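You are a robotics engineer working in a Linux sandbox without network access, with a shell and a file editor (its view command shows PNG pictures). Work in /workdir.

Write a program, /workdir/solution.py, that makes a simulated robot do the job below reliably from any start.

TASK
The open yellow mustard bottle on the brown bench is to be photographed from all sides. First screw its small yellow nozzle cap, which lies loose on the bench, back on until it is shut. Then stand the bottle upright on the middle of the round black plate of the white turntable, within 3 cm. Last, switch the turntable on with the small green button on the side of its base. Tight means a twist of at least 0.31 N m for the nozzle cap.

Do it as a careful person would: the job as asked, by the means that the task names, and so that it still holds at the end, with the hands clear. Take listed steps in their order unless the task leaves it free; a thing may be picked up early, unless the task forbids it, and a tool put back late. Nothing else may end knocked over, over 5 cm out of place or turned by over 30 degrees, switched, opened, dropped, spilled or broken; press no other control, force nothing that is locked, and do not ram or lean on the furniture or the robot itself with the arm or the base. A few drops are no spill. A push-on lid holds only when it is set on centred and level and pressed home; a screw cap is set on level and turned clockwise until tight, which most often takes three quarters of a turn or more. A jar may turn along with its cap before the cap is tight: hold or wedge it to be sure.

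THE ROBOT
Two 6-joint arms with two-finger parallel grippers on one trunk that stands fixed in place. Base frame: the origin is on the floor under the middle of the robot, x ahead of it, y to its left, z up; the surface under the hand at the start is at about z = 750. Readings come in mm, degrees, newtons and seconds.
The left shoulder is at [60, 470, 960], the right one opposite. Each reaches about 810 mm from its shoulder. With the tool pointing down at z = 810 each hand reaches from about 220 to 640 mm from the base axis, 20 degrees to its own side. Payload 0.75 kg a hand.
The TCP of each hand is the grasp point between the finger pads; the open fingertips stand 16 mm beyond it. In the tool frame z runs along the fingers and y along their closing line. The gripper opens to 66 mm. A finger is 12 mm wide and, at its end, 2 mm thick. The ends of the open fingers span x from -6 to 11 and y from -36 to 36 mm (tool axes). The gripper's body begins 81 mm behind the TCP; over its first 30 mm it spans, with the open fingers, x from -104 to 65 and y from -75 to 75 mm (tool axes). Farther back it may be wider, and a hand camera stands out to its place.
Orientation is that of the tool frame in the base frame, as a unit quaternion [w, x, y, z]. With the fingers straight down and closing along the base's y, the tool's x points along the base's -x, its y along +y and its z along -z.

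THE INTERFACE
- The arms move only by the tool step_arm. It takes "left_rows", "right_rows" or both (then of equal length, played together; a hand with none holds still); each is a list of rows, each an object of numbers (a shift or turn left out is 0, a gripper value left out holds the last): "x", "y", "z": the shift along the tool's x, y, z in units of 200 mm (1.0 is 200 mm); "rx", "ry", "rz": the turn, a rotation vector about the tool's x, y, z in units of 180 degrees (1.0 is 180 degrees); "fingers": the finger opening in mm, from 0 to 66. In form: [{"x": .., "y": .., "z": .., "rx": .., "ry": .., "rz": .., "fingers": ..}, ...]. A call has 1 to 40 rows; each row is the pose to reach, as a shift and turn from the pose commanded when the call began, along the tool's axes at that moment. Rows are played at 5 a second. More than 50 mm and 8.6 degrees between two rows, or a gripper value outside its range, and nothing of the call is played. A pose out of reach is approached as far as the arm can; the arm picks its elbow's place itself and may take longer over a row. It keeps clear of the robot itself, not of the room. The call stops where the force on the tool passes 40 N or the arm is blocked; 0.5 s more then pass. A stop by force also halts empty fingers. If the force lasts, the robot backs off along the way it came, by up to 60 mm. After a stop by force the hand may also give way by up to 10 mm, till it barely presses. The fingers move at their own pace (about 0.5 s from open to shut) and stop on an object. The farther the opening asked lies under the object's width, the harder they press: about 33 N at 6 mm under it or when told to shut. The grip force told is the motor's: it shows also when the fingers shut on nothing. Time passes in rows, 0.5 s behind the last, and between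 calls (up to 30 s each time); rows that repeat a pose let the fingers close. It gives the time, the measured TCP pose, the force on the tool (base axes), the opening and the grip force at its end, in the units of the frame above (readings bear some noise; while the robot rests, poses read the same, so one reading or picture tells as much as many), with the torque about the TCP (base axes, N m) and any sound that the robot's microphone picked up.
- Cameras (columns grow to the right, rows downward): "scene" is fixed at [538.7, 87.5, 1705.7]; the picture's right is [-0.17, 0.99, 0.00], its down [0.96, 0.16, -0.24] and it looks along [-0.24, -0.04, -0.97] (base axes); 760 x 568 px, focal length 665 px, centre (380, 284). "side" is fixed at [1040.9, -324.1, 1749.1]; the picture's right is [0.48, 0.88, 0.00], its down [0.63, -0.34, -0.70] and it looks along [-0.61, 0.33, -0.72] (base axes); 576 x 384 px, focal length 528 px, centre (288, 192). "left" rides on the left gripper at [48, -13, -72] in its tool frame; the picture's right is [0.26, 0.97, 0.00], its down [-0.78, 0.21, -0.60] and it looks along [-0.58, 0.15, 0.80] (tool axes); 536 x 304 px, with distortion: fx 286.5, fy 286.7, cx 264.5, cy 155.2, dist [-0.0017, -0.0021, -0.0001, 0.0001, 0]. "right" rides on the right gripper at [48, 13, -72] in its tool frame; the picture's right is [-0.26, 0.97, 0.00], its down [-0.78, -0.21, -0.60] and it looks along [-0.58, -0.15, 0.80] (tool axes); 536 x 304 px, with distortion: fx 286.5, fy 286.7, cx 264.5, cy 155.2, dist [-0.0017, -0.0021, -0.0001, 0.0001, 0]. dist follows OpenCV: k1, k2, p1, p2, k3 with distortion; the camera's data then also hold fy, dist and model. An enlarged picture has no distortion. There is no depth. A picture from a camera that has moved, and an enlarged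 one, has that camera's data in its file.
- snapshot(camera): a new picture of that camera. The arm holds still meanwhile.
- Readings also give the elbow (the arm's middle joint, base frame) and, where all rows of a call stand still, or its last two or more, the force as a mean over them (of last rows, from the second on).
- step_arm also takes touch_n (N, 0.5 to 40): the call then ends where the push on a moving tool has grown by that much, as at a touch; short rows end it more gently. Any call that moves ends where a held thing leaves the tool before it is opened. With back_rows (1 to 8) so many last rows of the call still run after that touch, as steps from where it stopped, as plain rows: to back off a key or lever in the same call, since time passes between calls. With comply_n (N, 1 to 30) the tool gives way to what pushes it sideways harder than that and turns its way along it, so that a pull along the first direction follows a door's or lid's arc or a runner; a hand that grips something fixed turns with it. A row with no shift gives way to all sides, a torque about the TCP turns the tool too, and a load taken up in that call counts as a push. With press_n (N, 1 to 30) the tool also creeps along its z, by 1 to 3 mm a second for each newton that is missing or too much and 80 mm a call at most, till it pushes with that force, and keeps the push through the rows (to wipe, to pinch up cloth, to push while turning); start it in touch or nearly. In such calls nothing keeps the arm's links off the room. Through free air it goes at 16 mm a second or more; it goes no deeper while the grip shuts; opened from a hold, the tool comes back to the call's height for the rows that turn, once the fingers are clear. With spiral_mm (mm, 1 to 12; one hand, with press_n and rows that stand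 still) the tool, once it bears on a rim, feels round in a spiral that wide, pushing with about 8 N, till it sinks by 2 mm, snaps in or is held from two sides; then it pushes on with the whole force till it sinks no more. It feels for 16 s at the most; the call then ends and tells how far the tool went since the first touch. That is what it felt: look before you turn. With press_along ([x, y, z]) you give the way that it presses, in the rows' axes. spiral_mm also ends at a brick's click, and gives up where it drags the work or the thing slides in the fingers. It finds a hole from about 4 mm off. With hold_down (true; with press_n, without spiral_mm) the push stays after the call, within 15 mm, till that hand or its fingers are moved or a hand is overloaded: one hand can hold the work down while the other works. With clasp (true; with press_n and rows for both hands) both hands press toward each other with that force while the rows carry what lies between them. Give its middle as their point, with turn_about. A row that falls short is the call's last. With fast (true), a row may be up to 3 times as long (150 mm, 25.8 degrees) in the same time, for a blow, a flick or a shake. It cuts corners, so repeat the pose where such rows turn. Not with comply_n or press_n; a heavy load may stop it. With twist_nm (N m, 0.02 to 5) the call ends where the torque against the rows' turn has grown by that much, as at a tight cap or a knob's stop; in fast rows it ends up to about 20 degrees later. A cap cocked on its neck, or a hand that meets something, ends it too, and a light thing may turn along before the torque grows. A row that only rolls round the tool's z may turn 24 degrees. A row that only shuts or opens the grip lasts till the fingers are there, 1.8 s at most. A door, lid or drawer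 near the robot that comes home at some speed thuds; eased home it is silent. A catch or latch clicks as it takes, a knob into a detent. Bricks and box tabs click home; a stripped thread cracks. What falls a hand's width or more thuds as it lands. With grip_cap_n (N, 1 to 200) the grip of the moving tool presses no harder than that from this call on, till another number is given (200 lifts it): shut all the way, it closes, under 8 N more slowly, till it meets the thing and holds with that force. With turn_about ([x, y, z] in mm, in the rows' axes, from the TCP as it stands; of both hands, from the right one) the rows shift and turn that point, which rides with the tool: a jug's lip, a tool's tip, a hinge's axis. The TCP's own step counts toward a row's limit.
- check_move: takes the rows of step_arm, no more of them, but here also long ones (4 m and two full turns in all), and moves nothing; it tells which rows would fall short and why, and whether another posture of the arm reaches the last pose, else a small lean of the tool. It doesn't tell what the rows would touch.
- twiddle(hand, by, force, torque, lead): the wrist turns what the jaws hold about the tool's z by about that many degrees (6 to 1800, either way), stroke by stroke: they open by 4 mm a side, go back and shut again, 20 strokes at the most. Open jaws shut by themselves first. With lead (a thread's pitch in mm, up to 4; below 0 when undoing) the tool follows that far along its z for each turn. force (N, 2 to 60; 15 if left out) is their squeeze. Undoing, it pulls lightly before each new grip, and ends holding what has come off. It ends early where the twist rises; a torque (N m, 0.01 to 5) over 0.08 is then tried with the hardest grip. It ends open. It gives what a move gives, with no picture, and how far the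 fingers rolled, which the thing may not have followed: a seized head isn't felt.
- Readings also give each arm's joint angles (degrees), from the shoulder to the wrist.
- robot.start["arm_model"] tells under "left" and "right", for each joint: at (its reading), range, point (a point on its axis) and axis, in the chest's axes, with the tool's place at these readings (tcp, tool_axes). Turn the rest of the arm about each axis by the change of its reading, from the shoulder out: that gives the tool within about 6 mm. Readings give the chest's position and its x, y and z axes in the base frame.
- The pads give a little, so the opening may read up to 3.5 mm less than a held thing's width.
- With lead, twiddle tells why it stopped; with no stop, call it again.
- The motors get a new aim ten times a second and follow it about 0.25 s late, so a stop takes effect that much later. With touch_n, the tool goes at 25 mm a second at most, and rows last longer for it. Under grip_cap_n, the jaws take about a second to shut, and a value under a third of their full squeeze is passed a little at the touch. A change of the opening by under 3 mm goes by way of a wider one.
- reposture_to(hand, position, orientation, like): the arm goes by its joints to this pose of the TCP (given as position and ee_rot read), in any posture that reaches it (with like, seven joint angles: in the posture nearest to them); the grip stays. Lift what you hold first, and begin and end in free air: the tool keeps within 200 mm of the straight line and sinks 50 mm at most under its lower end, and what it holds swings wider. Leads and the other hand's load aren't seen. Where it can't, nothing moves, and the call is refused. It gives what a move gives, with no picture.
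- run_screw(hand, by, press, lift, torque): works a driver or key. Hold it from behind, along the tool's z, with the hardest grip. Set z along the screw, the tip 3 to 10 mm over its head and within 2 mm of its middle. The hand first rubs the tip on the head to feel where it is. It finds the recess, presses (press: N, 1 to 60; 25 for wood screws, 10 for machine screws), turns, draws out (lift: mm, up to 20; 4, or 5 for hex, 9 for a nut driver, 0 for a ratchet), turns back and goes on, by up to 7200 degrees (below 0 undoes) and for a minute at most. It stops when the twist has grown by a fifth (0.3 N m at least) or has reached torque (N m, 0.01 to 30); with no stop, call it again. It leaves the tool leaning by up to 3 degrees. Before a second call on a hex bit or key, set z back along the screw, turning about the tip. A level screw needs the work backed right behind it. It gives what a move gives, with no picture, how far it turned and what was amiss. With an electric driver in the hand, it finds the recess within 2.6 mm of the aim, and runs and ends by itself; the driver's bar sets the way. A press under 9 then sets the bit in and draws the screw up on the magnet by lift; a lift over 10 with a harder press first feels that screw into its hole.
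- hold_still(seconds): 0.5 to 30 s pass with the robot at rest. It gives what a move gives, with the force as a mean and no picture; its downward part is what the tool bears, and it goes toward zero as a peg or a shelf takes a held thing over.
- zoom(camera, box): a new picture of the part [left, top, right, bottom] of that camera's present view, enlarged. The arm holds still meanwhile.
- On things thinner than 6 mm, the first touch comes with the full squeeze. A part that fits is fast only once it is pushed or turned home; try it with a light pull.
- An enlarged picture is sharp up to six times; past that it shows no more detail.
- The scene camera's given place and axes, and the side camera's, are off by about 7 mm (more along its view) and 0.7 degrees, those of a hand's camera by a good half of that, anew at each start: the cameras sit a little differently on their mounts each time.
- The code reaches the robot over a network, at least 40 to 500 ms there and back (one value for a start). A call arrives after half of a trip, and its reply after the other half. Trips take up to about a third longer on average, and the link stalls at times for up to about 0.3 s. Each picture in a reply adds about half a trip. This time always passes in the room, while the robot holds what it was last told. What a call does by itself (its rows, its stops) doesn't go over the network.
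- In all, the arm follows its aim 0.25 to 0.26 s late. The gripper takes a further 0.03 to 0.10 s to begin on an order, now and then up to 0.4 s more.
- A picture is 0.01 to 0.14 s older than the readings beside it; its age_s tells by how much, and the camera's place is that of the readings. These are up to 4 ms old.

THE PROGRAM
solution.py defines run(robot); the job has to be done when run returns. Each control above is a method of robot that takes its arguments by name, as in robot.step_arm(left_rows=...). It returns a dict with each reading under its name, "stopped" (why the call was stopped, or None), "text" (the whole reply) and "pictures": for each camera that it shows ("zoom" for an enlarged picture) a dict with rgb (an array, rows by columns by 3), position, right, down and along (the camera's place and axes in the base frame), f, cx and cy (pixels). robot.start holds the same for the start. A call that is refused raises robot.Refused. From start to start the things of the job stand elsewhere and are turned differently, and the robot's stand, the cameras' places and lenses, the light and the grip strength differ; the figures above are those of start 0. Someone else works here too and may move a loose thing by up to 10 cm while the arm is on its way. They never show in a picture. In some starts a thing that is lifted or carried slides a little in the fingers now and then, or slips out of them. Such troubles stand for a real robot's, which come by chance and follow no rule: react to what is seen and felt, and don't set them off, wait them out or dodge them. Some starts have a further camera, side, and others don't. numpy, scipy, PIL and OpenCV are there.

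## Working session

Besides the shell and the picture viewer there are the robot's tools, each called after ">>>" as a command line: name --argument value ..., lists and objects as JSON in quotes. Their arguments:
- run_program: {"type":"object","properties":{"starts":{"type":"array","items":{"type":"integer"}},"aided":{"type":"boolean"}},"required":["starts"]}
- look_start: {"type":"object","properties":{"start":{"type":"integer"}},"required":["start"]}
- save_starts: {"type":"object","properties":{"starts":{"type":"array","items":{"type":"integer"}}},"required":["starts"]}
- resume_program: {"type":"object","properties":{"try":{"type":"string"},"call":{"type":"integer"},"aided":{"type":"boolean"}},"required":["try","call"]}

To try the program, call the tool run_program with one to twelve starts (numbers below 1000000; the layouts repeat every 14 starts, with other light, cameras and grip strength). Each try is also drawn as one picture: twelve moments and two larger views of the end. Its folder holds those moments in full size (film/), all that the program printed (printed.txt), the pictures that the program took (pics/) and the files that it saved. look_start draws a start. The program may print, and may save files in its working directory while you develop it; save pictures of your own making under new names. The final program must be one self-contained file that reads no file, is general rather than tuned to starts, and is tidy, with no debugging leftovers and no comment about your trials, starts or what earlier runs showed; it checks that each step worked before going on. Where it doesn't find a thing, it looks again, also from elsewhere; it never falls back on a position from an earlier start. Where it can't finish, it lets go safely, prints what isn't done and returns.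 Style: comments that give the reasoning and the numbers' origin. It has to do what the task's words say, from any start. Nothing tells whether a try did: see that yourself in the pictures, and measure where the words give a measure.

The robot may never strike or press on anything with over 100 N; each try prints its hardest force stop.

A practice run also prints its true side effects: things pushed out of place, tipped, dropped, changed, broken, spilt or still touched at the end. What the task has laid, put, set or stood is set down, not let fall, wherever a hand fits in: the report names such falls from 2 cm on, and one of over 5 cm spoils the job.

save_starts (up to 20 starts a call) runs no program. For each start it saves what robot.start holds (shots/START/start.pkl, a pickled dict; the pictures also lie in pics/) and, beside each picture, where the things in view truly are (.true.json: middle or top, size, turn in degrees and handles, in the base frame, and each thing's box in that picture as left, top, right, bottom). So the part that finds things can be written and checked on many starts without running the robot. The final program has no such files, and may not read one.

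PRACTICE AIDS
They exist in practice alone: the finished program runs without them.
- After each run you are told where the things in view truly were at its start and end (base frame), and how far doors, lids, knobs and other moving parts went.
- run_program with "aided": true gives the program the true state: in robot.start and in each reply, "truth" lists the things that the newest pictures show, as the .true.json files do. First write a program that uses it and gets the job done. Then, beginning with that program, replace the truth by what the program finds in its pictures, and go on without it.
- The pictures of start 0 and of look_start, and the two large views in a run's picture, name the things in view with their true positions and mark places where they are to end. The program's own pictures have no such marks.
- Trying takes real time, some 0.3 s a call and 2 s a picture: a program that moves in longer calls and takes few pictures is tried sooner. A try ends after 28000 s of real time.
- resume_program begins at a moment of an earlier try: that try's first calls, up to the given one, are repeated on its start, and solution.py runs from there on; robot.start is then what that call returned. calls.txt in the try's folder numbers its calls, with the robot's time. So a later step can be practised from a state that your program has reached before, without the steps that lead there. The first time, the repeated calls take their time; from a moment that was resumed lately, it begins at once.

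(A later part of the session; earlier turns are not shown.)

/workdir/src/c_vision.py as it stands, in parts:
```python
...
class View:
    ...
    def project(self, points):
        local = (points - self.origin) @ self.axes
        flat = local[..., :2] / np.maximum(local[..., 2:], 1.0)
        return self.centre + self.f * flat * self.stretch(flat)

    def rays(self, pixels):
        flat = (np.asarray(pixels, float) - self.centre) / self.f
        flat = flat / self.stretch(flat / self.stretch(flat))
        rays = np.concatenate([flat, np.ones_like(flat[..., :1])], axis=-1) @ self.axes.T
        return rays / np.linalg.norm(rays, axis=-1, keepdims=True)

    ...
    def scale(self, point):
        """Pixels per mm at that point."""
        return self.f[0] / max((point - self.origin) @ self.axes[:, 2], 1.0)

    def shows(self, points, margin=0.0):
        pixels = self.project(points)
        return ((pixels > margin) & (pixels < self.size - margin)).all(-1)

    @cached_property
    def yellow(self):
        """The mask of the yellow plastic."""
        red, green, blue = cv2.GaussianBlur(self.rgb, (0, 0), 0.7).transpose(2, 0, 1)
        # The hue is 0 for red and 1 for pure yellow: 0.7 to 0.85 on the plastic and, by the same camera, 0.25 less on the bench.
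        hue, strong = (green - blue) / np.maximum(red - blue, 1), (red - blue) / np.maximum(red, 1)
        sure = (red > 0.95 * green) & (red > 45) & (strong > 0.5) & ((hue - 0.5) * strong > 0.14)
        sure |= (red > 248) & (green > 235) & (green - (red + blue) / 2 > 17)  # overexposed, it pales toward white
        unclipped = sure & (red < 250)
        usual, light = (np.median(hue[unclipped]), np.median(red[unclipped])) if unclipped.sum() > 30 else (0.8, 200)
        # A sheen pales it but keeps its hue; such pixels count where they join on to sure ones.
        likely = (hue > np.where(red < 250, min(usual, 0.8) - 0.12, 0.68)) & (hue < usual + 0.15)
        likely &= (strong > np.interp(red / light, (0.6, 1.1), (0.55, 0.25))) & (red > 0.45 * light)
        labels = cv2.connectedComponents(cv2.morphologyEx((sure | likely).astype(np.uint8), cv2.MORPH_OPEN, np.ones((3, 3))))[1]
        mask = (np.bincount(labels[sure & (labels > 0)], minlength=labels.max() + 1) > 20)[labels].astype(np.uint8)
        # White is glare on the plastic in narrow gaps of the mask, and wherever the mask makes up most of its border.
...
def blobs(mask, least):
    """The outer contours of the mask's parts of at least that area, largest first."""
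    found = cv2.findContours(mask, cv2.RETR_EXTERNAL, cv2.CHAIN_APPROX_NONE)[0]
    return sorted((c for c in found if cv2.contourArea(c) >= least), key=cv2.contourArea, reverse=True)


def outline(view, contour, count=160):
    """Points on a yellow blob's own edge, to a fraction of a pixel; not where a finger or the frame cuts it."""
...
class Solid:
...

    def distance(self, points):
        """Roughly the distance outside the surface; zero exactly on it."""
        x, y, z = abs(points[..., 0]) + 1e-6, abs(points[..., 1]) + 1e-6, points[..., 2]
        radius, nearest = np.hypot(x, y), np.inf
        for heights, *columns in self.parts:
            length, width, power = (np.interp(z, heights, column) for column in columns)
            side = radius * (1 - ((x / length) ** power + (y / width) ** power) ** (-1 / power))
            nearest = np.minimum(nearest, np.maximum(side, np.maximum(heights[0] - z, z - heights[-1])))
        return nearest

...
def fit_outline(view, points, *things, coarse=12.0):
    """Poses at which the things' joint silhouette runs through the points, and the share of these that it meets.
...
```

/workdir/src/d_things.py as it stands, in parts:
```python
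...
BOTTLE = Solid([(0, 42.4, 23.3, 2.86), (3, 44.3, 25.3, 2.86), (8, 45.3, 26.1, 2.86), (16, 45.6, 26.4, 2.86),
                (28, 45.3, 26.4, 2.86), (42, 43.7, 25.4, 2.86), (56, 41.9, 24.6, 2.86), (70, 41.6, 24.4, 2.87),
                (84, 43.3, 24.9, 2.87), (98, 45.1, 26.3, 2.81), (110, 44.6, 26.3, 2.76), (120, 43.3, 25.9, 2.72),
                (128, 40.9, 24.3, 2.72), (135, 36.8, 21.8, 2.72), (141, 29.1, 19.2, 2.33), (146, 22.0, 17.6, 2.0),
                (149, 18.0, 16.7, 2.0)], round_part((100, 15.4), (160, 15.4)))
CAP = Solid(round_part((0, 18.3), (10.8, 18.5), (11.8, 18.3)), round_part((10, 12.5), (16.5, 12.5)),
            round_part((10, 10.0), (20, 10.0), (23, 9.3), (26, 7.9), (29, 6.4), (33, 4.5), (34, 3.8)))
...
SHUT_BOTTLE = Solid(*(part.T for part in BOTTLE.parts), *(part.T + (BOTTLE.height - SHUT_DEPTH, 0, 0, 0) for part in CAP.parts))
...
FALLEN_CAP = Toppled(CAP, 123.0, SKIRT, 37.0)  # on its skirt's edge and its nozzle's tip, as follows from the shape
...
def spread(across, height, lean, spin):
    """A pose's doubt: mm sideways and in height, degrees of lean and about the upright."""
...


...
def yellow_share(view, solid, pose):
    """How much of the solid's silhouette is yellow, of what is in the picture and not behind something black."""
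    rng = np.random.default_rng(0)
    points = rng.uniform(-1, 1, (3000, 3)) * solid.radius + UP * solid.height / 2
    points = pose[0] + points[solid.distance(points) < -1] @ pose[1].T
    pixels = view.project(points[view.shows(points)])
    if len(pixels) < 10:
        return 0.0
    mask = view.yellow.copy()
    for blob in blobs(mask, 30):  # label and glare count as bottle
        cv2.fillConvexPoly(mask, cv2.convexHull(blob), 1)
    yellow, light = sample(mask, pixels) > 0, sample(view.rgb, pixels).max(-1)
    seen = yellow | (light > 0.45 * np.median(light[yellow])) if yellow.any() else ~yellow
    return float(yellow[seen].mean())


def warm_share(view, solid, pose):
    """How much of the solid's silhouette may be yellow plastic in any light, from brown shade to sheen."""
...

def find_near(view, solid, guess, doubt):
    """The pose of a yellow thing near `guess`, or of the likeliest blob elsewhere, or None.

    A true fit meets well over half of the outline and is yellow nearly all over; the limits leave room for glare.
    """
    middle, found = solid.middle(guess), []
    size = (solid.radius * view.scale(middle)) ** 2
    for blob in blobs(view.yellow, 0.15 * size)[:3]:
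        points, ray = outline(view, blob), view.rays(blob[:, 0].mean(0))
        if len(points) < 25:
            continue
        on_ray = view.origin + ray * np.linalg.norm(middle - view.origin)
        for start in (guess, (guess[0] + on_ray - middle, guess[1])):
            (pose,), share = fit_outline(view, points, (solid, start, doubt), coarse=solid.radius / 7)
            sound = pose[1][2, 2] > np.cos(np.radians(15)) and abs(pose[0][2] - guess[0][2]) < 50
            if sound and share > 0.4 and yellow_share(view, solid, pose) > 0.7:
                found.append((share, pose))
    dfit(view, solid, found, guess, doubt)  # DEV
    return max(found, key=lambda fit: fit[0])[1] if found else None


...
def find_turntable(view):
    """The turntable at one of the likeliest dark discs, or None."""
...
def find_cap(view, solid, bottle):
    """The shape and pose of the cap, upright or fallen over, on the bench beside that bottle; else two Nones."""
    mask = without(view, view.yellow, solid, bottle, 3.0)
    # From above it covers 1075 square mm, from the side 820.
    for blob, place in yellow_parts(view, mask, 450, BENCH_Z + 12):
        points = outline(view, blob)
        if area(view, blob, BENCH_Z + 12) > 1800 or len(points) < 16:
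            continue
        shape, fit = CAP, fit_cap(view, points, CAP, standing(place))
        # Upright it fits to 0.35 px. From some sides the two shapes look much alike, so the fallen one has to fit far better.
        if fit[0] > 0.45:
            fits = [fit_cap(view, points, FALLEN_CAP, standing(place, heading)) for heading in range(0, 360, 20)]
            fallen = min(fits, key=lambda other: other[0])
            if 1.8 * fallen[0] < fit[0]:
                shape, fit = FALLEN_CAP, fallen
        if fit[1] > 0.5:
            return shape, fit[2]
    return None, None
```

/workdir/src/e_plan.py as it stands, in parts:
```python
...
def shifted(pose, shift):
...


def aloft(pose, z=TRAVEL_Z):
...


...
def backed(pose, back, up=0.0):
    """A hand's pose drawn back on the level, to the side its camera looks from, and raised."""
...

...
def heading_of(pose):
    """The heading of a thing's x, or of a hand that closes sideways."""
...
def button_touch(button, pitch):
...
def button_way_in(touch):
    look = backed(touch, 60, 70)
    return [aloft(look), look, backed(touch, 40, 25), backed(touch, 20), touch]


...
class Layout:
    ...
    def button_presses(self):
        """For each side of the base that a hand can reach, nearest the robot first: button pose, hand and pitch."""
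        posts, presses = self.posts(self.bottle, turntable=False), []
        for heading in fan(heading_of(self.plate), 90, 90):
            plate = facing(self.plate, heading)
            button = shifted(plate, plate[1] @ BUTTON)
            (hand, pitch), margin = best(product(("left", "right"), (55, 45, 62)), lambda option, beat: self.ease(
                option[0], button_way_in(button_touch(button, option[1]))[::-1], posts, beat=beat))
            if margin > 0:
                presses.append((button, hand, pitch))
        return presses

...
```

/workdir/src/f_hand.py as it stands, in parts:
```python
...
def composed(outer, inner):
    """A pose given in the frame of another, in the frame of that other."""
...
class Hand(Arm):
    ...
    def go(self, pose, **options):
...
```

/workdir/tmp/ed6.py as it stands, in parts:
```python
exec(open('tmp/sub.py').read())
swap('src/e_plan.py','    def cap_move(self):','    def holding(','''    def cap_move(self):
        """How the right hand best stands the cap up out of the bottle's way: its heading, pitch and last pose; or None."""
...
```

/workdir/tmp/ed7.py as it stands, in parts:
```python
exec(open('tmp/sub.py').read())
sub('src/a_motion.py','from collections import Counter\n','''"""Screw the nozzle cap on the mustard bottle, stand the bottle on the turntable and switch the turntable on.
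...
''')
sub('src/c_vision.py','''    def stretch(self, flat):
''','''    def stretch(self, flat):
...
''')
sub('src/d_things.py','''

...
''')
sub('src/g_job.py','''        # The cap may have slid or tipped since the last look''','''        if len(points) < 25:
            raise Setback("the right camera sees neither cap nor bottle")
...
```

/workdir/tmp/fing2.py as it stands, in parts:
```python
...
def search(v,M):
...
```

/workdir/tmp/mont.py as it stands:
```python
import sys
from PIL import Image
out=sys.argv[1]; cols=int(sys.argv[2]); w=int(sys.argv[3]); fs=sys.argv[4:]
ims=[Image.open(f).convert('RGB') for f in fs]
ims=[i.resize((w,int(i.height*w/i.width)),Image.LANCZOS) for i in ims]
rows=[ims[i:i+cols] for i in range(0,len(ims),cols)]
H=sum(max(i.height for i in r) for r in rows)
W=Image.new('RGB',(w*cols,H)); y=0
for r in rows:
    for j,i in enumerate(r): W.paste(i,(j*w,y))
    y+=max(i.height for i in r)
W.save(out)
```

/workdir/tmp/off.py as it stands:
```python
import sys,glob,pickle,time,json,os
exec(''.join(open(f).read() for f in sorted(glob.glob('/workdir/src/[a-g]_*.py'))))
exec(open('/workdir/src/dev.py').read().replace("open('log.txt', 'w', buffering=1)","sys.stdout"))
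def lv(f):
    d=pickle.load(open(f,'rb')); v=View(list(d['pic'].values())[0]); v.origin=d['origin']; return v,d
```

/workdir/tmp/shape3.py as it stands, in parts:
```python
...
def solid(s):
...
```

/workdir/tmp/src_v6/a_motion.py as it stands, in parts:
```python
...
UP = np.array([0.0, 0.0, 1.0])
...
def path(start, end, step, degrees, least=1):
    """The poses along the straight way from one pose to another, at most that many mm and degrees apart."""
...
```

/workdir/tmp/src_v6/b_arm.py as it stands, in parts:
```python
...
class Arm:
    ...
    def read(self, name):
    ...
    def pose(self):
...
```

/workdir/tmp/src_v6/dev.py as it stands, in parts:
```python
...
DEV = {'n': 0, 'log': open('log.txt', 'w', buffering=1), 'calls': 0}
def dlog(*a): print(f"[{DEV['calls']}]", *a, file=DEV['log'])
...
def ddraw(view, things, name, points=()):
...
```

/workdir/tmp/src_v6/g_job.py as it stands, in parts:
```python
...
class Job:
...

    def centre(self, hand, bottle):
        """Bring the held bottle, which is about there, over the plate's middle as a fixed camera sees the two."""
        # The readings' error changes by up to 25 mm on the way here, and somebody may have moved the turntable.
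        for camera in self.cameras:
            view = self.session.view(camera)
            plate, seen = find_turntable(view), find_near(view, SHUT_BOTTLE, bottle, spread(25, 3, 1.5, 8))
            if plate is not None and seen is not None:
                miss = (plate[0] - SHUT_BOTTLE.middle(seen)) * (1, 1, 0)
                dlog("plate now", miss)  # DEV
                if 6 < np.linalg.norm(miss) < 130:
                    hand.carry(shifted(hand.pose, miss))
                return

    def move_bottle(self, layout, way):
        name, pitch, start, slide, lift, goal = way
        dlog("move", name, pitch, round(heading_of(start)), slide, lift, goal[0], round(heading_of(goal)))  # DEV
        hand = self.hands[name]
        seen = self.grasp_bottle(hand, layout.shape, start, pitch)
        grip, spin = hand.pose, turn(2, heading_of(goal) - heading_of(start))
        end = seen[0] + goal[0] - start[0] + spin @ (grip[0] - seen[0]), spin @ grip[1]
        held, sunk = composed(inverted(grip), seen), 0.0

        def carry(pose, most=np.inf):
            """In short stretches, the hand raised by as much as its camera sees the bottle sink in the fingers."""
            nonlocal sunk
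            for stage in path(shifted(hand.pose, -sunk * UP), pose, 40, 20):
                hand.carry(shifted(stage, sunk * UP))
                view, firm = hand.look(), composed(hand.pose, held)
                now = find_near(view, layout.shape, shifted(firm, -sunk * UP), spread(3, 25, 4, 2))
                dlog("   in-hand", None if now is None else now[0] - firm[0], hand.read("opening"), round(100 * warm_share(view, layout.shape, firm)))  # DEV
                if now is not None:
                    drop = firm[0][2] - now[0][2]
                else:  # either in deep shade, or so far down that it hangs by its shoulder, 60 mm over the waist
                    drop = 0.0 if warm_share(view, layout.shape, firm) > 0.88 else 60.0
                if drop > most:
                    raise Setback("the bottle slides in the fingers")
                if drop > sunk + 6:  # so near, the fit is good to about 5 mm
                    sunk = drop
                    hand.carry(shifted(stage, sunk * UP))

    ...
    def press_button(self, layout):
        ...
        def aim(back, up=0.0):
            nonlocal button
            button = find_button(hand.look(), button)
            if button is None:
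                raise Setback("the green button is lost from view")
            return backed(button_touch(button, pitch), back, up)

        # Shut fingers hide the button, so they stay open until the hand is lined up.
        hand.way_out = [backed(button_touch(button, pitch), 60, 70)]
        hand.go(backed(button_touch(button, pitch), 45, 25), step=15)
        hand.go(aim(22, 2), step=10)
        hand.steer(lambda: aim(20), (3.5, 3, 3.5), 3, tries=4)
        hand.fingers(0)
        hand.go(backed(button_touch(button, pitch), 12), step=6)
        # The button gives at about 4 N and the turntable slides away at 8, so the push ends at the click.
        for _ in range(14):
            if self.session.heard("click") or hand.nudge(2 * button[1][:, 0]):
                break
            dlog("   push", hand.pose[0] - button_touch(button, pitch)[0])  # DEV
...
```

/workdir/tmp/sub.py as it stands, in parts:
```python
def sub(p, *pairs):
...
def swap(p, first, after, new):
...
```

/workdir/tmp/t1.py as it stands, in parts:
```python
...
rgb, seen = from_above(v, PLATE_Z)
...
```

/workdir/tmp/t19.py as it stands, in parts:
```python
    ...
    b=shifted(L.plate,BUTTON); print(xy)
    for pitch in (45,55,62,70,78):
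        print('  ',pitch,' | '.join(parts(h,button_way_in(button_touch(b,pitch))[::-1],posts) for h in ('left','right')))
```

View /workdir/tmp/m.png

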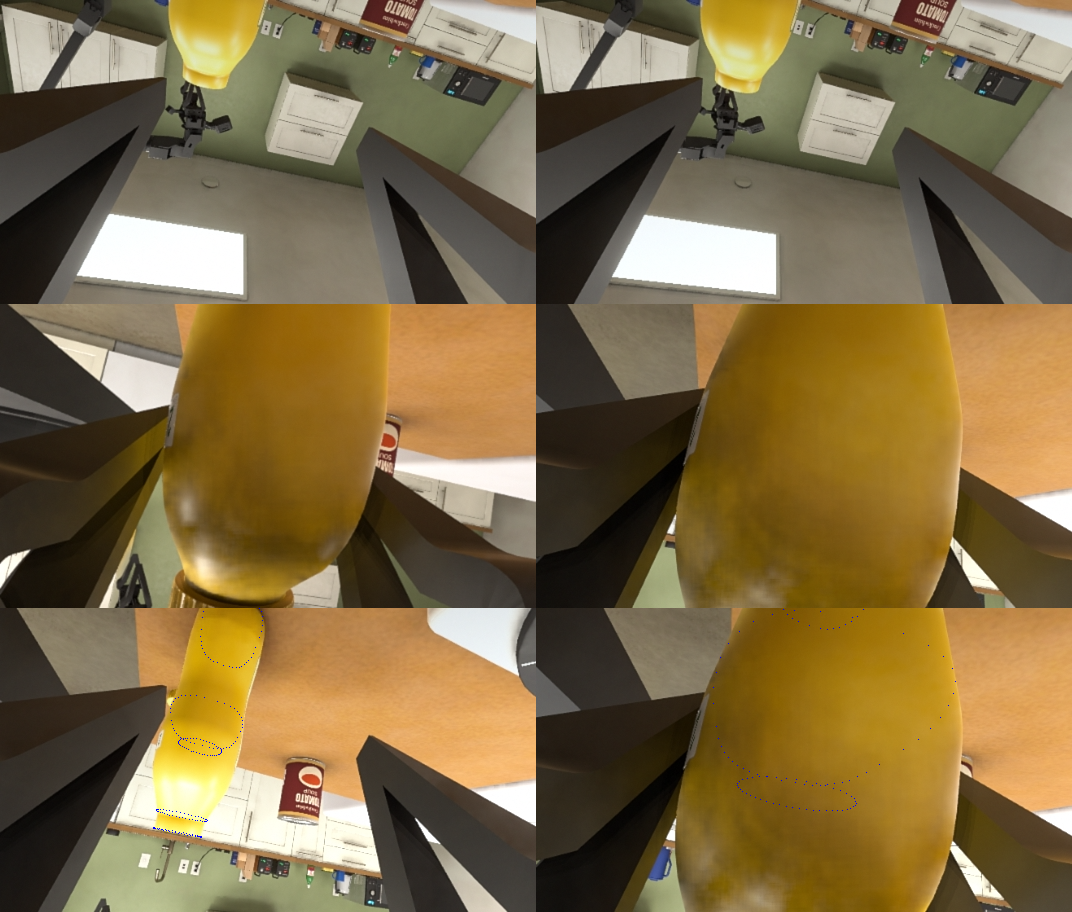

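```bash
cd /workdir && cat > tmp/t20.py <<'EOF'
exec(open('/workdir/tmp/off.py').read())
from PIL import Image
ims=[]
for f in sys.argv[1:]:
    view,D=lv(f); solid=[BOTTLE,CAP,SHUT_BOTTLE,FALLEN_CAP][D['solid']]; guess,doubt=D['guess'],D['doubt']
    middle=solid.middle(guess); size=(solid.radius*view.scale(middle))**2; print(f,guess[0],doubt,'least',0.15*size,[cv2.contourArea(b) for b in blobs(view.yellow,30)])
    im=view.rgb.clip(0,255).astype(np.uint8); im[view.yellow>0]//=2
    for blob in blobs(view.yellow,0.03*size)[:3]:
        points,ray=outline(view,blob),view.rays(blob[:,0].mean(0)); print('  pts',len(points))
        for u in points: cv2.circle(im,tuple(u.astype(int).tolist()),1,(255,0,0))
        if len(points)<10: continue
        on_ray=view.origin+ray*np.linalg.norm(middle-view.origin)
        for start in (guess,(guess[0]+on_ray-middle,guess[1])):
            (pose,),share=fit_outline(view,points,(solid,start,doubt),coarse=solid.radius/7)
            print('    ',pose[0],pose[1][:2,2]*57,round(heading_of(pose)),round(share,2),round(yellow_share(view,solid,pose),2))
    ims.append(im)
Image.fromarray(np.hstack(ims)).save('tmp/m.png')
EOF
python3 tmp/t20.py runs/049_start159/f090.pkl runs/049_start153/f182.pkl runs/049_start159/f058.pkl; awk -F'[][]' '$2>=140 && $2<=175' runs/049_start159/log.txt | grep -v "steer\|down\|mv r\|in-hand" | cut -c1-170 | head -24
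```

```text
runs/049_start159/f090.pkl [332.3  -6.8 750. ] [30. 30. 15.  4.  4.  5.] least 3564.2214471179304 [4831.0]
  pts 103
     [305.9 -27.9 741.4] [ 1.6 -0.4] -90 0.04 0.92
     [305.1  -1.4 789.2] [-0.2 -0.5] -91 0.23 0.7
runs/049_start153/f182.pkl [387.2   1.1 791.2] [ 3.  3. 25.  4.  4.  2.] least 15828.371585363655 [68381.0, 809.5]
  pts 52
     [380.9   4.6 787.1] [4.6 2.5] -83 0.29 1.0
     [367.1  -2.5 774. ] [3.9 3.7] -84 0.02 1.0
runs/049_start159/f058.pkl [324.5   4.9 772.8] [ 3.  3. 25.  4.  4.  2.] least 13567.180051638585 [85551.0]
  pts 44
     [326.8   5.5 791.7] [-1.9 -1. ] -91 0.39 1.0
     [337.   -6.1 788. ] [-1.1 -1.4] -91 0.23 1.0
[141]    mv l [ 263.9  519.7 1076.7] err [ 3.9 -0.3 -3.3] [-0.3  0.7 -0.4] q [-14 -28 113   0  95   1] 66.0 
[142] survey (array([353., -30., 750.]), -72) (array([ 320., -129.,  750.]), 0) (array([537., 197., 797.]), 1)  20
[142] capping margin 9.0
[142] better 15.0
[145]     fit bottle [1.0, 1.0] [329.9 -15.5 753.5] up [ 1.  -2.6] hd -75
[147]     fit bottle [1.0, 1.0] [329.6 -17.5 753.6] up [ 0.9 -2.6] hd -75
[149]     fit bottle [1.0, 1.0] [329.7 -18.4 753.4] up [ 1.  -2.6] hd -75
[152]    mv l [ 316.5   90.8 1058.1] err [ 2.1  1.1 -1.9] [0.4 0.1 0.4] q [ 45  -6 131 -52 -35  41] 66.0 
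[153]    mv l [315.8  89.6 870.5] err [ 1.4 -0.1  2.2] [-0.3 -0.5  0.2] q [ 45  29 136 -29 -67   7] 66.0 
[154]     fit bottle [0.72] [326.2 -34.4 734.5] up [-1.9 -2.1] hd -74
[155]    mv l [300.7  48.  835.2] err [ 4.4 -4.9  5.7] [-1.  -0.6  0.1] q [ 52  37 130 -23 -67   3] 66.0 
[156]     fit bottle [0.91, 0.58] [324.4 -32.4 733.2] up [-1.6 -2.2] hd -75
[157]    mv l [304.2  28.  814.5] err [-1.   0.4 -2.4] [ 0.4 -0.1 -0.2] q [ 53  41 124 -24 -64   4] 66.0 
[158]     fit bottle [0.74, 0.74] [324.8 -31.7 733.4] up [-1.5 -3.2] hd -75
[159]    mv l [315.4  -6.5 816. ] err [-1.3 -1.  -2. ] [0.1 0.1 0. ] q [ 55  43 117 -24 -58   6] 66.0 
[160]     fit bottle [0.88, 0.87] [328.1 -32.5 735.2] up [-1.7 -3. ] hd -75
[161]    mv l [329.9 -39.9 820.3] err [ 1.4 -0.   0.7] [ 0.3 -0.   0.2] q [ 56  45 108 -24 -52   8] 66.0 
[161]    before closing
[162]    closed 50.5
[163]    pressed
[166]     fit cap [1.0, 1.0] [ 302.5 -119.6  753.5] up [ 0.3 -0. ] hd 18
[168]     fit cap [1.0, 1.0] [ 302.8 -123.2  752.4] up [ 0.9 -1.9] hd 18
[170]     fit cap [1.0, 1.0] [ 304.1 -122.7  751.8] up [ 0.8 -2.2] hd 18
[172]     fit cap [1.0, 1.0] [ 304.7 -123.6  751.5] up [ 0.5 -2.4] hd 18
```

View /workdir/tmp/m.png

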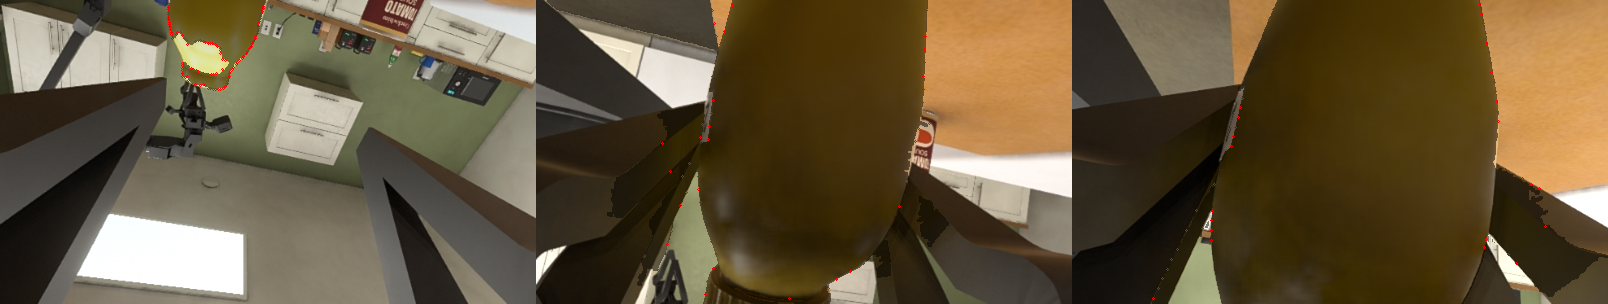

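```bash
cd /workdir && cat tmp/reg.py | head -30; python3 - <<'EOF'
import glob,re,numpy as np
rows=[]
for d in sorted(glob.glob('runs/04[0249]_*')):
    seq=None
    def flush():
        if seq and len(seq)>1: rows.append((d[5:],seq))
    for l in open(d+'/log.txt'):
        m=re.search(r'\] move (\w+) (\d+)',l)
        if m: flush(); seq=[m.group(1)[0]+m.group(2)]; g=None
        m=re.search(r'closed (\S+)',l)
        if m and seq and len(seq)==1: g=float(m.group(1))
        m=re.search(r'\]\s+in-hand (None|\[[^]]*\]) (\S+)(?: (\d+))?',l)
        if m and seq: seq.append((None if m.group(1)=='None' else -float(m.group(1)[1:-1].split()[2]),round(float(m.group(2))-g,1),m.group(3)))
    flush()
calm=[]
for d,s in rows:
    v=s[1:]; big=any(x[0] is not None and x[0]>12 for x in v) or any(abs(x[1])>0.6 for x in v); nn=sum(x[0] is None for x in v)
    if big or nn>len(v)/2: print(d,s[0],' '.join(f"{'N' if a is None else round(a)}/{b}/{c}" for a,b,c in v))
    else: calm+= [x[1] for x in v]
print(len(rows),np.percentile(calm,[0,1,50,99,100]))
EOF
```

```text
# regression of find_near on stored pictures: reg.py glob...
exec(open('/workdir/tmp/off.py').read())
from multiprocessing import Pool
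cv2.setNumThreads(1)
def dfit(*a): pass
def one(f):
    v,d=lv(f)
    if 'solid' not in d: return None
    s=[BOTTLE,CAP,SHUT_BOTTLE][d['solid']]; p=find_near(v,s,d['guess'],d['doubt']); o=d['found']
    if p is None or o is None: return (f,d['solid'],'new',p is not None,'old',o is not None) if (p is None)!=(o is None) or p is None else (f,0.0)
    e=s.middle(p)-s.middle(o[1])
    return (f,float(np.linalg.norm(e))) if np.linalg.norm(e)<2.5 else (f,d['solid'],e.round(1),round(o[0],2))
fs=sorted(f for g in sys.argv[1:] for f in glob.glob(f'runs/{g}*/f*.pkl'))
with Pool(os.cpu_count()) as P: R=[r for r in P.map(one,fs,8) if r]
print(len(R), 'median', np.median([r[1] for r in R if len(r)==2]))
for r in R:
    if len(r)>2: print(r[0][5:-4],*r[1:])
040_start116 r55 34/-2.5/None
040_start116 r55 1/0.0/None 1/0.0/None 0/0.0/None 3/-0.3/None 3/-0.3/None 3/-0.3/None 3/-0.3/None 6/-0.7/None
040_start116 l55 34/-2.1/None
040_start116 l55 N/0.0/None N/0.0/None
040_start123 l25 N/0.0/None N/0.0/None N/0.0/None N/0.0/None N/0.0/None -5/0.0/None N/0.0/None -2/0.0/None -5/0.0/None
042_start126 l10 25/3.7/95
042_start134 l25 1/0.0/100 N/-5.2/58
042_start134 l25 1/0.0/99 -4/0.0/100 N/0.0/99 N/0.0/99 N/-0.3/100 N/-0.3/100 N/-0.3/100 N/-0.7/99 N/-0.8/100
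044_start138 l25 8/-0.3/99 9/-0.6/99 9/-0.6/99 11/-0.6/98 N/-0.6/99 12/-0.6/99 N/-0.6/99 N/-0.6/99 N/-0.6/100 9/-0.6/100
044_start139 r55 -6/0.0/100 36/-1.1/72
044_start140 l10 -2/0.0/99 N/0.0/99 N/0.0/98 -3/0.0/98 N/0.0/97 N/0.0/98 -3/0.0/100
044_start144 r55 34/-0.6/76
044_start146 l25 17/3.1/95 26/3.1/95
049_start150 l40 2/0.0/99 2/0.0/99 1/0.0/99 -5/0.0/99 1/0.0/100 N/-0.1/99 N/-0.1/99 N/-0.1/99 N/-1.0/100 N/-1.0/100 N/-1.0/100
049_start152 r25 N/0.0/100 -1/0.0/100 N/0.0/100 -3/0.0/100 -4/0.0/100 N/0.0/100 N/0.0/100 N/0.0/100 N/0.0/100
049_start153 l40 N/2.0/96
049_start154 l40 -2/0.0/100 -2/0.0/99 -2/0.0/99 -2/0.0/99 -2/0.0/99 0/-0.8/99 0/-0.8/99 0/-0.8/99 -1/-0.8/99 0/-0.8/99
049_start157 l55 2/0.0/99 1/0.0/100 2/0.0/98 6/-0.5/95 5/-0.7/97 N/-0.7/98
049_start158 r55 34/-2.5/76
118 [-0.5   -0.356  0.     0.356  0.5  ]
```

```bash
cd /workdir && cat > tmp/ed8.py <<'EOF'
exec(open('tmp/sub.py').read())
sub('src/c_vision.py','''    def distance(self, points):
        """Roughly''','''    @cached_property
    def filling(self):
        """Points scattered evenly through the solid."""
        points = np.random.default_rng(0).uniform(-1, 1, (3000, 3)) * self.radius + UP * self.height / 2
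        return points[self.distance(points) < -1]

    def distance(self, points):
        """Roughly''')
sub('src/d_things.py','''    rng = np.random.default_rng(0)
    points = rng.uniform(-1, 1, (3000, 3)) * solid.radius + UP * solid.height / 2
    points = pose[0] + points[solid.distance(points) < -1] @ pose[1].T
''','''    points = pose[0] + solid.filling @ pose[1].T
''','''def find_near(view''','''def onto(view, solid, pose, blob):
    """The pose shifted across the view until as much of the solid as is in the picture lies on the blob."""
    moments = cv2.moments(blob)
    ray = view.rays(np.array([moments["m10"], moments["m01"]]) / moments["m00"] + 0.5)
    for _ in range(4):
        points = pose[0] + solid.filling @ pose[1].T
        shown = view.shows(points)
        middle = points[shown].mean(0) if shown.any() else points.mean(0)
        pose = pose[0] + view.origin + ray * np.linalg.norm(middle - view.origin) - middle, pose[1]
    return pose


def find_near(view''','''    middle, found = solid.middle(guess), []
    size = (solid.radius * view.scale(middle)) ** 2
''','''    size, found = (solid.radius * view.scale(solid.middle(guess))) ** 2, []
''','''        points, ray = outline(view, blob), view.rays(blob[:, 0].mean(0))
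''','''        points = outline(view, blob)
''','''        on_ray = view.origin + ray * np.linalg.norm(middle - view.origin)
        for start in (guess, (guess[0] + on_ray - middle, guess[1])):
''','''        for start in (guess, onto(view, solid, guess, blob)):
''')
swap('src/g_job.py','                view, firm = hand.look(), composed(hand.pose, held)','                if drop > most:','''                drop = self.slid(hand, layout.shape, composed(hand.pose, held), sunk)
''')
sub('src/g_job.py','''    def centre(self, hand, bottle):''','''    def slid(self, hand, shape, firm, sunk):
        """How far the held bottle has sunk in the fingers from the pose `firm`; at the last look it had by `sunk`."""
        view = hand.look()
        now = find_near(view, shape, shifted(firm, -sunk * UP), spread(3, 25, 4, 2))
        dlog("   in-hand", None if now is None else now[0] - firm[0], hand.read("opening"), round(100 * warm_share(view, shape, firm)))  # DEV
        if now is not None:
            return firm[0][2] - now[0][2]
        # In deep shade it has no outline. But hanging by its shoulder, 60 mm over the waist, it leaves part of its place in
        # the picture empty, and half way there its wider chest parts the fingers by 2 to 4 mm.
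        if warm_share(view, shape, firm) < 0.88:
            return 60.0
        return 30.0 if hand.read("opening") > hand.grip + 1.2 else 0.0

    def centre(self, hand, bottle):''')
# the button
sub('src/e_plan.py','''    look = backed(touch, 60, 70)
    return [aloft(look), look, backed(touch, 40, 25), backed(touch, 20), touch]
''','''    """Steeply down, since the hand's camera trails 80 mm behind the fingers and the platform may be near."""
    look = backed(touch, 60, 70)
    return [aloft(look), look, backed(touch, 28, 30), backed(touch, 20), touch]
''','''            if margin > 0:
                presses.append''','''            if margin > -25:  # the survey may err by so much, and the hand goes by its own camera once it is near
                presses.append''')
sub('src/g_job.py','''        hand.way_out = [backed(button_touch(button, pitch), 60, 70)]
        hand.go(backed(button_touch(button, pitch), 45, 25), step=15)
''','''        _, look, near, *_ = button_way_in(button_touch(button, pitch))
        hand.way_out = [look]
        hand.go(near, step=15)
''')
EOF
python3 tmp/ed8.py && cat > tmp/reg2.py <<'EOF'
# regression of find_near on stored pictures with a wide doubt or no find: reg2.py glob...
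exec(open('/workdir/tmp/off.py').read())
from multiprocessing import Pool
cv2.setNumThreads(1)
def dfit(*a): pass
def one(f):
    v,d=lv(f)
    if 'solid' not in d or (d['doubt'][0]<10 and d['found'] is not None and hash(f)%6): return None
    s=[BOTTLE,CAP,SHUT_BOTTLE,FALLEN_CAP][d['solid']]; p=find_near(v,s,d['guess'],d['doubt']); o=d['found']
    if p is None and o is None: return (f,'both none',d['doubt'][[0,2]]) if d['doubt'][2]!=25 else (f,0.0)
    if p is None or o is None: return (f,d['solid'],d['doubt'][[0,2]],'new',None if p is None else (p[0]-d['guess'][0]).round(),'old',None if o is None else (round(o[0],2),(o[1][0]-d['guess'][0]).round()))
    e=s.middle(p)-s.middle(o[1])
    return (f,float(np.linalg.norm(e))) if np.linalg.norm(e)<3 else (f,d['solid'],d['doubt'][[0,2]],e.round(1),round(o[0],2))
fs=sorted(f for g in sys.argv[1:] for f in glob.glob(f'runs/{g}*/f*.pkl'))
with Pool(os.cpu_count()) as P: R=[r for r in P.map(one,fs,8) if r]
print(len(R), 'median', np.median([r[1] for r in R if len(r)==2]))
for r in R:
    if len(r)>2: print(r[0][5:-4],*r[1:])
EOF
time python3 tmp/reg2.py 042 044 049
```

```text
545 median 0.0
042_start125/f056 0 [30. 15.] [-2.6  7.3 -4.3] 0.6
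042_start128/f252 2 [ 3. 25.] [ 0.8 -1.3 -3.4] 0.65
042_start129/f221 2 [ 3. 25.] new [ 3. -2.  6.] old None
042_start129/f227 2 [ 3. 25.] new [ 3. -4.  8.] old None
042_start129/f235 2 [ 3. 25.] [ 5.6 -3.3  6.6] 0.48
042_start131/f182 2 [30. 15.] [-0.6 -1.3 -3.4] 0.63
042_start131/f210 2 [ 3. 25.] [-2.4 -1.8 -2.2] 1.0
044_start137/f181 2 [ 3. 25.] new [ 1. -5.  2.] old None
044_start139/f058 0 [30. 15.] [-4.3  2.2 -2.3] 0.78
044_start139/f074 0 [30. 15.] [-2.4  1.4 -1.3] 0.86
044_start142/f131 2 [30. 15.] [-0.3  0.6  3.5] 0.83
044_start142/f452 2 [30. 15.] [ 0.6 -3.2  4.9] 0.69
044_start143/f190 2 [ 3. 25.] [ 0.4 -0.5  4. ] 0.85
044_start144/f226 2 [ 3. 25.] [1.1 0.2 4.8] 0.67
044_start146/f192 2 [ 3. 25.] [ 2.1 -0.1 24.6] 0.5
049_start148/f215 2 [ 3. 25.] new [ 3. -3. 16.] old None
049_start150/f216 2 [25.  3.] new [7. 6. 1.] old None
049_start150/f217 2 [25.  3.] [  3.  -12.5  12.9] 0.73
049_start153/f052 0 [30. 15.] [-1.1  2.9 -2.1] 0.88
049_start154/f200 2 [ 3. 25.] [ 1.6 -0.6  6.9] 0.69
049_start156/f275 2 [ 3. 25.] [ 0.8 -1.8 -4.8] 0.45
049_start159/f090 0 [30. 15.] new [-25.  -1. -19.] old None
049_start159/f106 0 [30. 15.] new [-25.  -1. -19.] old None
real	1m13.030s
user	1m27.641s
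sys	0m4.646s
```

```bash
cd /workdir && awk -F'[][]' '$2>=212 && $2<=240' runs/049_start150/log.txt | grep -v "steer\|down" | cut -c1-170; python3 - <<'EOF'
exec(open('/workdir/tmp/off.py').read())
from PIL import Image
def dfit(view,solid,found,guess,doubt):
    for s,p in found: print('   ',round(s,2),p[0],p[1][:2,2]*57,round(heading_of(p)))
    ddraw(view,[(solid,max(found,key=lambda f:f[0])[1])] if found else [],f'tmp/m{K}.png',view.project(solid.middle(guess)[None]))
for K,f in enumerate(('049_start150/f216','049_start150/f217','044_start146/f192')):
    v,d=lv(f'runs/{f}.pkl'); print(f,d['guess'][0],d['found'] and (d['found'][0],d['found'][1][0])); find_near(v,SHUT_BOTTLE,d['guess'],d['doubt'])
    if K<2:
        p=find_turntable(v); print('  plate',p and p[0]); u=v.project(SHUT_BOTTLE.middle(d['guess'])).astype(int); Image.open(f'tmp/m{K}.png').crop((u[0]-110,u[1]-80,u[0]+110,u[1]+80)).resize((660,480)).save(f'tmp/m{K}.png')
EOF
python3 tmp/mont.py tmp/m.png 3 500 tmp/m0.png tmp/m1.png tmp/m2.png
```

```text
[212]    mv l [508.3 178.7 939. ] err [ 0.5 -0.5 -0.2] [ 0.1 -0.1  0.2] q [ 21  19 104  72  34 -92] 51.4 
[213]     fit bottle []
[213]    in-hand None 51.4 100
[214]    mv l [533.5 205.9 937.1] err [-0.9  0.1 -1.9] [-0.   0.3 -0.1] q [ 18  21 102  71  34 -91] 51.4 
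[215]     fit bottle []
[215]    in-hand None 51.4 100
[215]    carried
[216]     fit bottle []
[217]     fit bottle [0.63, 0.73] [517.1 203.4 813.5] up [-1.  -0.2] hd -58
[217] plate now [  7.  -38.6  -0. ]
[218]    mv l [538.5 166.1 938.1] err [-2.  -1.2  1. ] [ 0.2 -0.1 -0. ] q [ 23  23  97  68  31 -84] 51.4 
[231]    open
[232]    mv l [475.7 268.8 930.8] err [ 1.  -0.2 -1.3] [-0.5 -0.2  0.4] q [  10   10  122   88   38 -114] 65.5 
[234]    mv l [ 264.3  519.4 1075.4] err [ 4.3 -0.6 -4.6] [-0.5  0.6 -0.5] q [-14 -28 114   0  95   1] 65.5 
[235] survey (array([540., 165., 797.]), -58) None (array([525., 207., 797.]), 0)  37
[235] off centre 44
[237] survey (array([540., 165., 797.]), -58) None (array([526., 207., 797.]), 0)  37
[237] turned by 0
[239] survey (array([540., 165., 797.]), -57) None (array([525., 207., 797.]), 0)  37
[239] turned by 1
[239] plate margin 45.0
[239] move left 40 -58 0 30 [525.5 207.5 797. ] -55
[240]    mv l [ 469.8  275.8 1053.7] err [-3.5  2.3 -6.3] [0.3 1.1 0.1] q [ 11  -2 107  48  49 -71] 65.5 
049_start150/f216 [525.6 207.5 840. ] None
    0.43 [532.9 213.1 841.3] [-0.9 -0.4] -56
  plate [525.5 207.4 797. ]
049_start150/f217 [525.6 207.5 840. ] (0.7323943661971831, array([517.1, 203.4, 813.5]))
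    0.63 [520.4 187.4 839.7] [-0.7 -0.1] -60
    0.75 [519.9 190.9 826.4] [-1.  -0.2] -59
  plate [522.4 164.5 797. ]
044_start146/f192 [320.9 -47.3 774. ] (0.5, array([317.3, -43.4, 757.4]))
    0.42 [318.5 -47.4 781.9] [ 3.5 -0.5] -77
```

View /workdir/tmp/m.png

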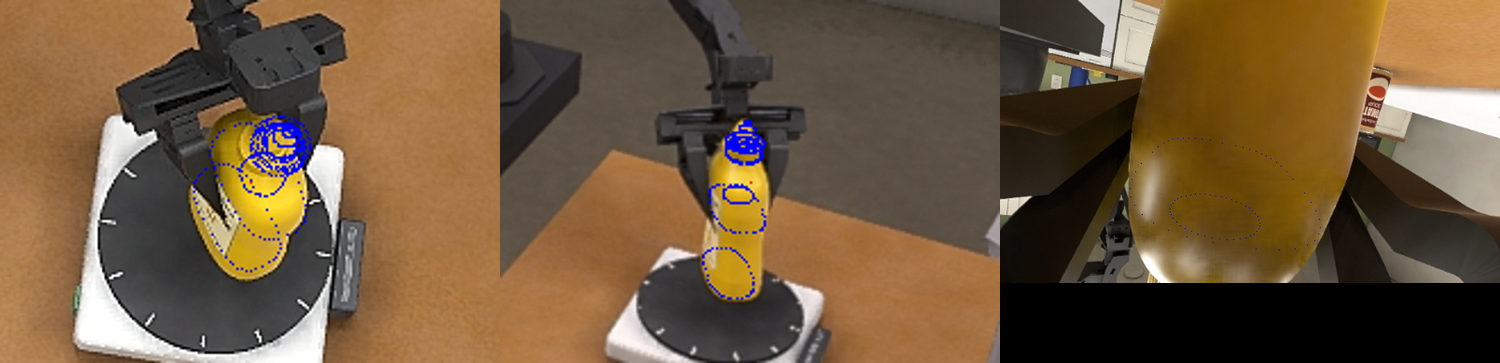

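```bash
cd /workdir && python3 - <<'EOF'
exec(open('/workdir/tmp/off.py').read())
import re
R=[]
for d in sorted(glob.glob('runs/04[0249]_*')):
    cur=None
    for l in open(d+'/log.txt'):
        m=re.match(r'\[(\d+)\] plate now \[([^]]*)\]',l)
        if m:
            v,D=lv(f'{d}/f{int(m.group(1)):03d}.pkl'); r=D['guess'][0]-v.origin
            cur=(round(np.degrees(np.arctan2(-r[2],np.hypot(*r[:2])))),list(D['pic'])[0],d[-3:],round(np.linalg.norm([float(x) for x in m.group(2).split()])),round(D['found'][0],2),round(D['found'][1][0][2]-D['guess'][0][2]))
        m=re.search(r'off centre (\d+)',l)
        if m and cur: R.append(cur+(int(m.group(1)),)); cur=None
print('elev cam start miss share dz -> off'); print('; '.join(' '.join(map(str,r)) for r in sorted(R)))
EOF
```

```text
Traceback (most recent call last):
  File "<stdin>", line 9, in <module>
  File "<string>", line 5, in lv
FileNotFoundError: [Errno 2] No such file or directory: 'runs/040_start112/f254.pkl'
```

```bash
cd /workdir && python3 - <<'EOF'
exec(open('/workdir/tmp/off.py').read())
import re
R=[]
for d in sorted(glob.glob('runs/04[249]_*')):
    cur=None
    for l in open(d+'/log.txt'):
        m=re.match(r'\[(\d+)\] plate now \[([^]]*)\]',l)
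        if m and os.path.exists(f'{d}/f{int(m.group(1)):03d}.pkl'):
            v,D=lv(f'{d}/f{int(m.group(1)):03d}.pkl'); r=D['guess'][0]-v.origin
            cur=(round(np.degrees(np.arctan2(-r[2],np.hypot(*r[:2])))),list(D['pic'])[0][:2],d[-3:],round(np.linalg.norm([float(x) for x in m.group(2).split()])),round(D['found'][0],2),round(D['found'][1][0][2]-D['guess'][0][2]))
        m=re.search(r'off centre (\d+)',l)
        if m and cur: R.append(cur+(int(m.group(1)),)); cur=None
print('elev cam start miss share dz -> off'); print('; '.join(' '.join(map(str,r)) for r in sorted(R)))
EOF
```

```text
elev cam start miss share dz -> off
37 si 150 39 0.73 -27 44; 64 sc 153 9 0.76 0 5; 70 sc 131 17 0.62 0 13; 70 sc 138 9 0.6 1 17; 70 sc 150 11 0.48 0 11; 71 sc 146 4 0.77 0 8; 72 sc 140 6 1.0 0 6; 73 sc 133 4 1.0 1 2; 73 sc 134 10 0.7 0 14; 74 sc 148 1 0.95 0 5; 75 sc 125 3 0.84 0 6; 75 sc 144 7 0.76 0 10; 75 sc 145 6 0.62 0 6; 75 sc 147 2 0.6 0 10; 75 sc 151 2 1.0 0 7; 75 sc 156 6 0.85 -3 5; 76 sc 124 6 0.55 0 16; 76 sc 126 2 0.83 -1 7; 76 sc 129 1 0.84 0 8; 76 sc 136 5 0.47 0 9; 76 sc 137 3 0.95 1 7; 76 sc 159 2 0.87 1 7; 77 sc 127 6 0.54 0 7; 77 sc 132 7 0.85 0 6; 77 sc 141 5 0.78 0 8; 77 sc 158 7 0.77 0 11; 78 sc 152 11 0.79 0 6; 78 sc 157 14 0.69 1 10; 79 sc 128 7 0.76 0 6; 80 sc 155 3 0.78 0 11; 81 sc 154 6 0.79 0 5; 82 sc 135 14 0.77 1 10; 82 sc 143 3 0.72 -1 9; 85 sc 130 3 0.74 0 4; 85 sc 139 6 0.8 0 3; 85 sc 149 6 0.63 0 11
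```

```bash
cd /workdir && cat > tmp/ed9.py <<'EOF'
exec(open('tmp/sub.py').read())
swap('src/g_job.py','        if now is not None:\n            return firm','    def move_bottle(','''        if now is not None:
            drop = firm[0][2] - now[0][2]
        else:  # either in deep shade, or so far down that it hangs by its shoulder, 60 mm over the waist
            drop = 0.0 if warm_share(view, shape, firm) > 0.88 else 60.0
        # The fingers tell it too: some 25 mm over the waist the bottle is 3 mm wider.
        return max(drop, 25.0) if hand.read("opening") > hand.grip + 1.2 else drop

    def centre(self, hand, bottle):
        """Bring the held bottle, which is about there, over the plate's middle as the scene camera sees the two."""
        # The readings' error changes by up to 25 mm on the way here, and somebody may have moved the turntable.
        # The side camera is no help: it looks so flatly that it takes an error of height for one of place.
        view = self.session.view("scene")
        plate, seen = find_turntable(view), find_near(view, SHUT_BOTTLE, bottle, spread(25, 3, 1.5, 8))
        if plate is not None and seen is not None:
            miss = (plate[0] - SHUT_BOTTLE.middle(seen)) * (1, 1, 0)
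            dlog("plate now", miss)  # DEV
            if 6 < np.linalg.norm(miss) < 130:
                hand.carry(shifted(hand.pose, miss))

''')
EOF
python3 tmp/ed9.py && ./build.sh && sed -i 's/for pitch in (45,55,62,70,78)/for pitch in (55,62)/' tmp/t19.py && python3 tmp/t19.py; awk -F'[][]' '$2<=82' runs/049_start152/log.txt | grep "survey\|margin\|better\|move " | cut -c1-170;  awk -F'[][]' '$2<=82' runs/049_start159/log.txt | grep "survey\|margin\|better\|move " | cut -c1-170
```

```text
1897 solution.py
(398, 85)
   55 l reach 87 joint 60 plat -10 bottle 44 | r reach 41 joint 44 plat -10 bottle 44
   62 l reach 78 joint 61 plat -4 bottle 28 | r reach 32 joint 45 plat -4 bottle 28
(420, 100)
   55 l reach 97 joint 62 plat 6 bottle 44 | r reach 25 joint 37 plat 6 bottle 44
   62 l reach 87 joint 64 plat 17 bottle 28 | r reach 15 joint 37 plat 17 bottle 28
(400, 200)
   55 l reach 181 joint 74 plat -9 bottle 44 | r reach -63 joint -20 plat -9 bottle 44
   62 l reach 170 joint 68 plat -2 bottle 28 | r reach -70 joint -18 plat -2 bottle 28
(590, 150)
   55 l reach 83 joint 51 plat 150 bottle 44 | r reach -63 joint -20 plat 150 bottle 44
   62 l reach 65 joint 50 plat 159 bottle 28 | r reach -76 joint -18 plat 159 bottle 28
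(490, 80)
   55 l reach 65 joint 49 plat 60 bottle 44 | r reach 28 joint 35 plat 60 bottle 44
   62 l reach 53 joint 49 plat 72 bottle 28 | r reach 16 joint 34 plat 72 bottle 28
[5] survey (array([ 359., -163.,  750.]), 1) (array([ 398., -243.,  750.]), 0) (array([398.,  85., 797.]), 0)  0
[5] capping margin -58.0
[5] better 12.0
[5] move right 70 1 0 30 [ 330. -140.  750.] -246
[48] survey (array([ 348., -132.,  750.]), -69) (array([ 398., -243.,  750.]), 0) (array([398.,  85., 797.]), 0)  0
[48] capping margin -10.0
[48] better 12.0
[48] move right 55 -249 0 30 [ 330. -140.  750.] -246
[80] survey (array([ 335., -133.,  750.]), -67) (array([ 398., -243.,  750.]), 0) (array([398.,  85., 797.]), 0)  0
[80] capping margin 4.0
[80] better 12.0
[80] move right 55 -247 0 30 [ 330. -140.  750.] -246
[6] survey (array([384.,  26., 750.]), -180) (array([ 321., -129.,  750.]), 0) (array([537., 197., 797.]), 1)  20
[6] capping margin -33.0
[6] better 15.0
[6] move left 55 0 0 30 [330.   0. 750.] -90
[45] survey (array([348.,   1., 750.]), -267) (array([ 320., -129.,  750.]), 0) (array([537., 197., 797.]), 1)  20
[45] capping margin 5.0
[45] better 15.0
[45] move left 55 -87 0 30 [330.   0. 750.] -90
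[78] survey (array([332.,  -7., 750.]), 89) (array([ 321., -129.,  750.]), 0) (array([537., 197., 797.]), 1)  20
[78] capping margin 17.0
```

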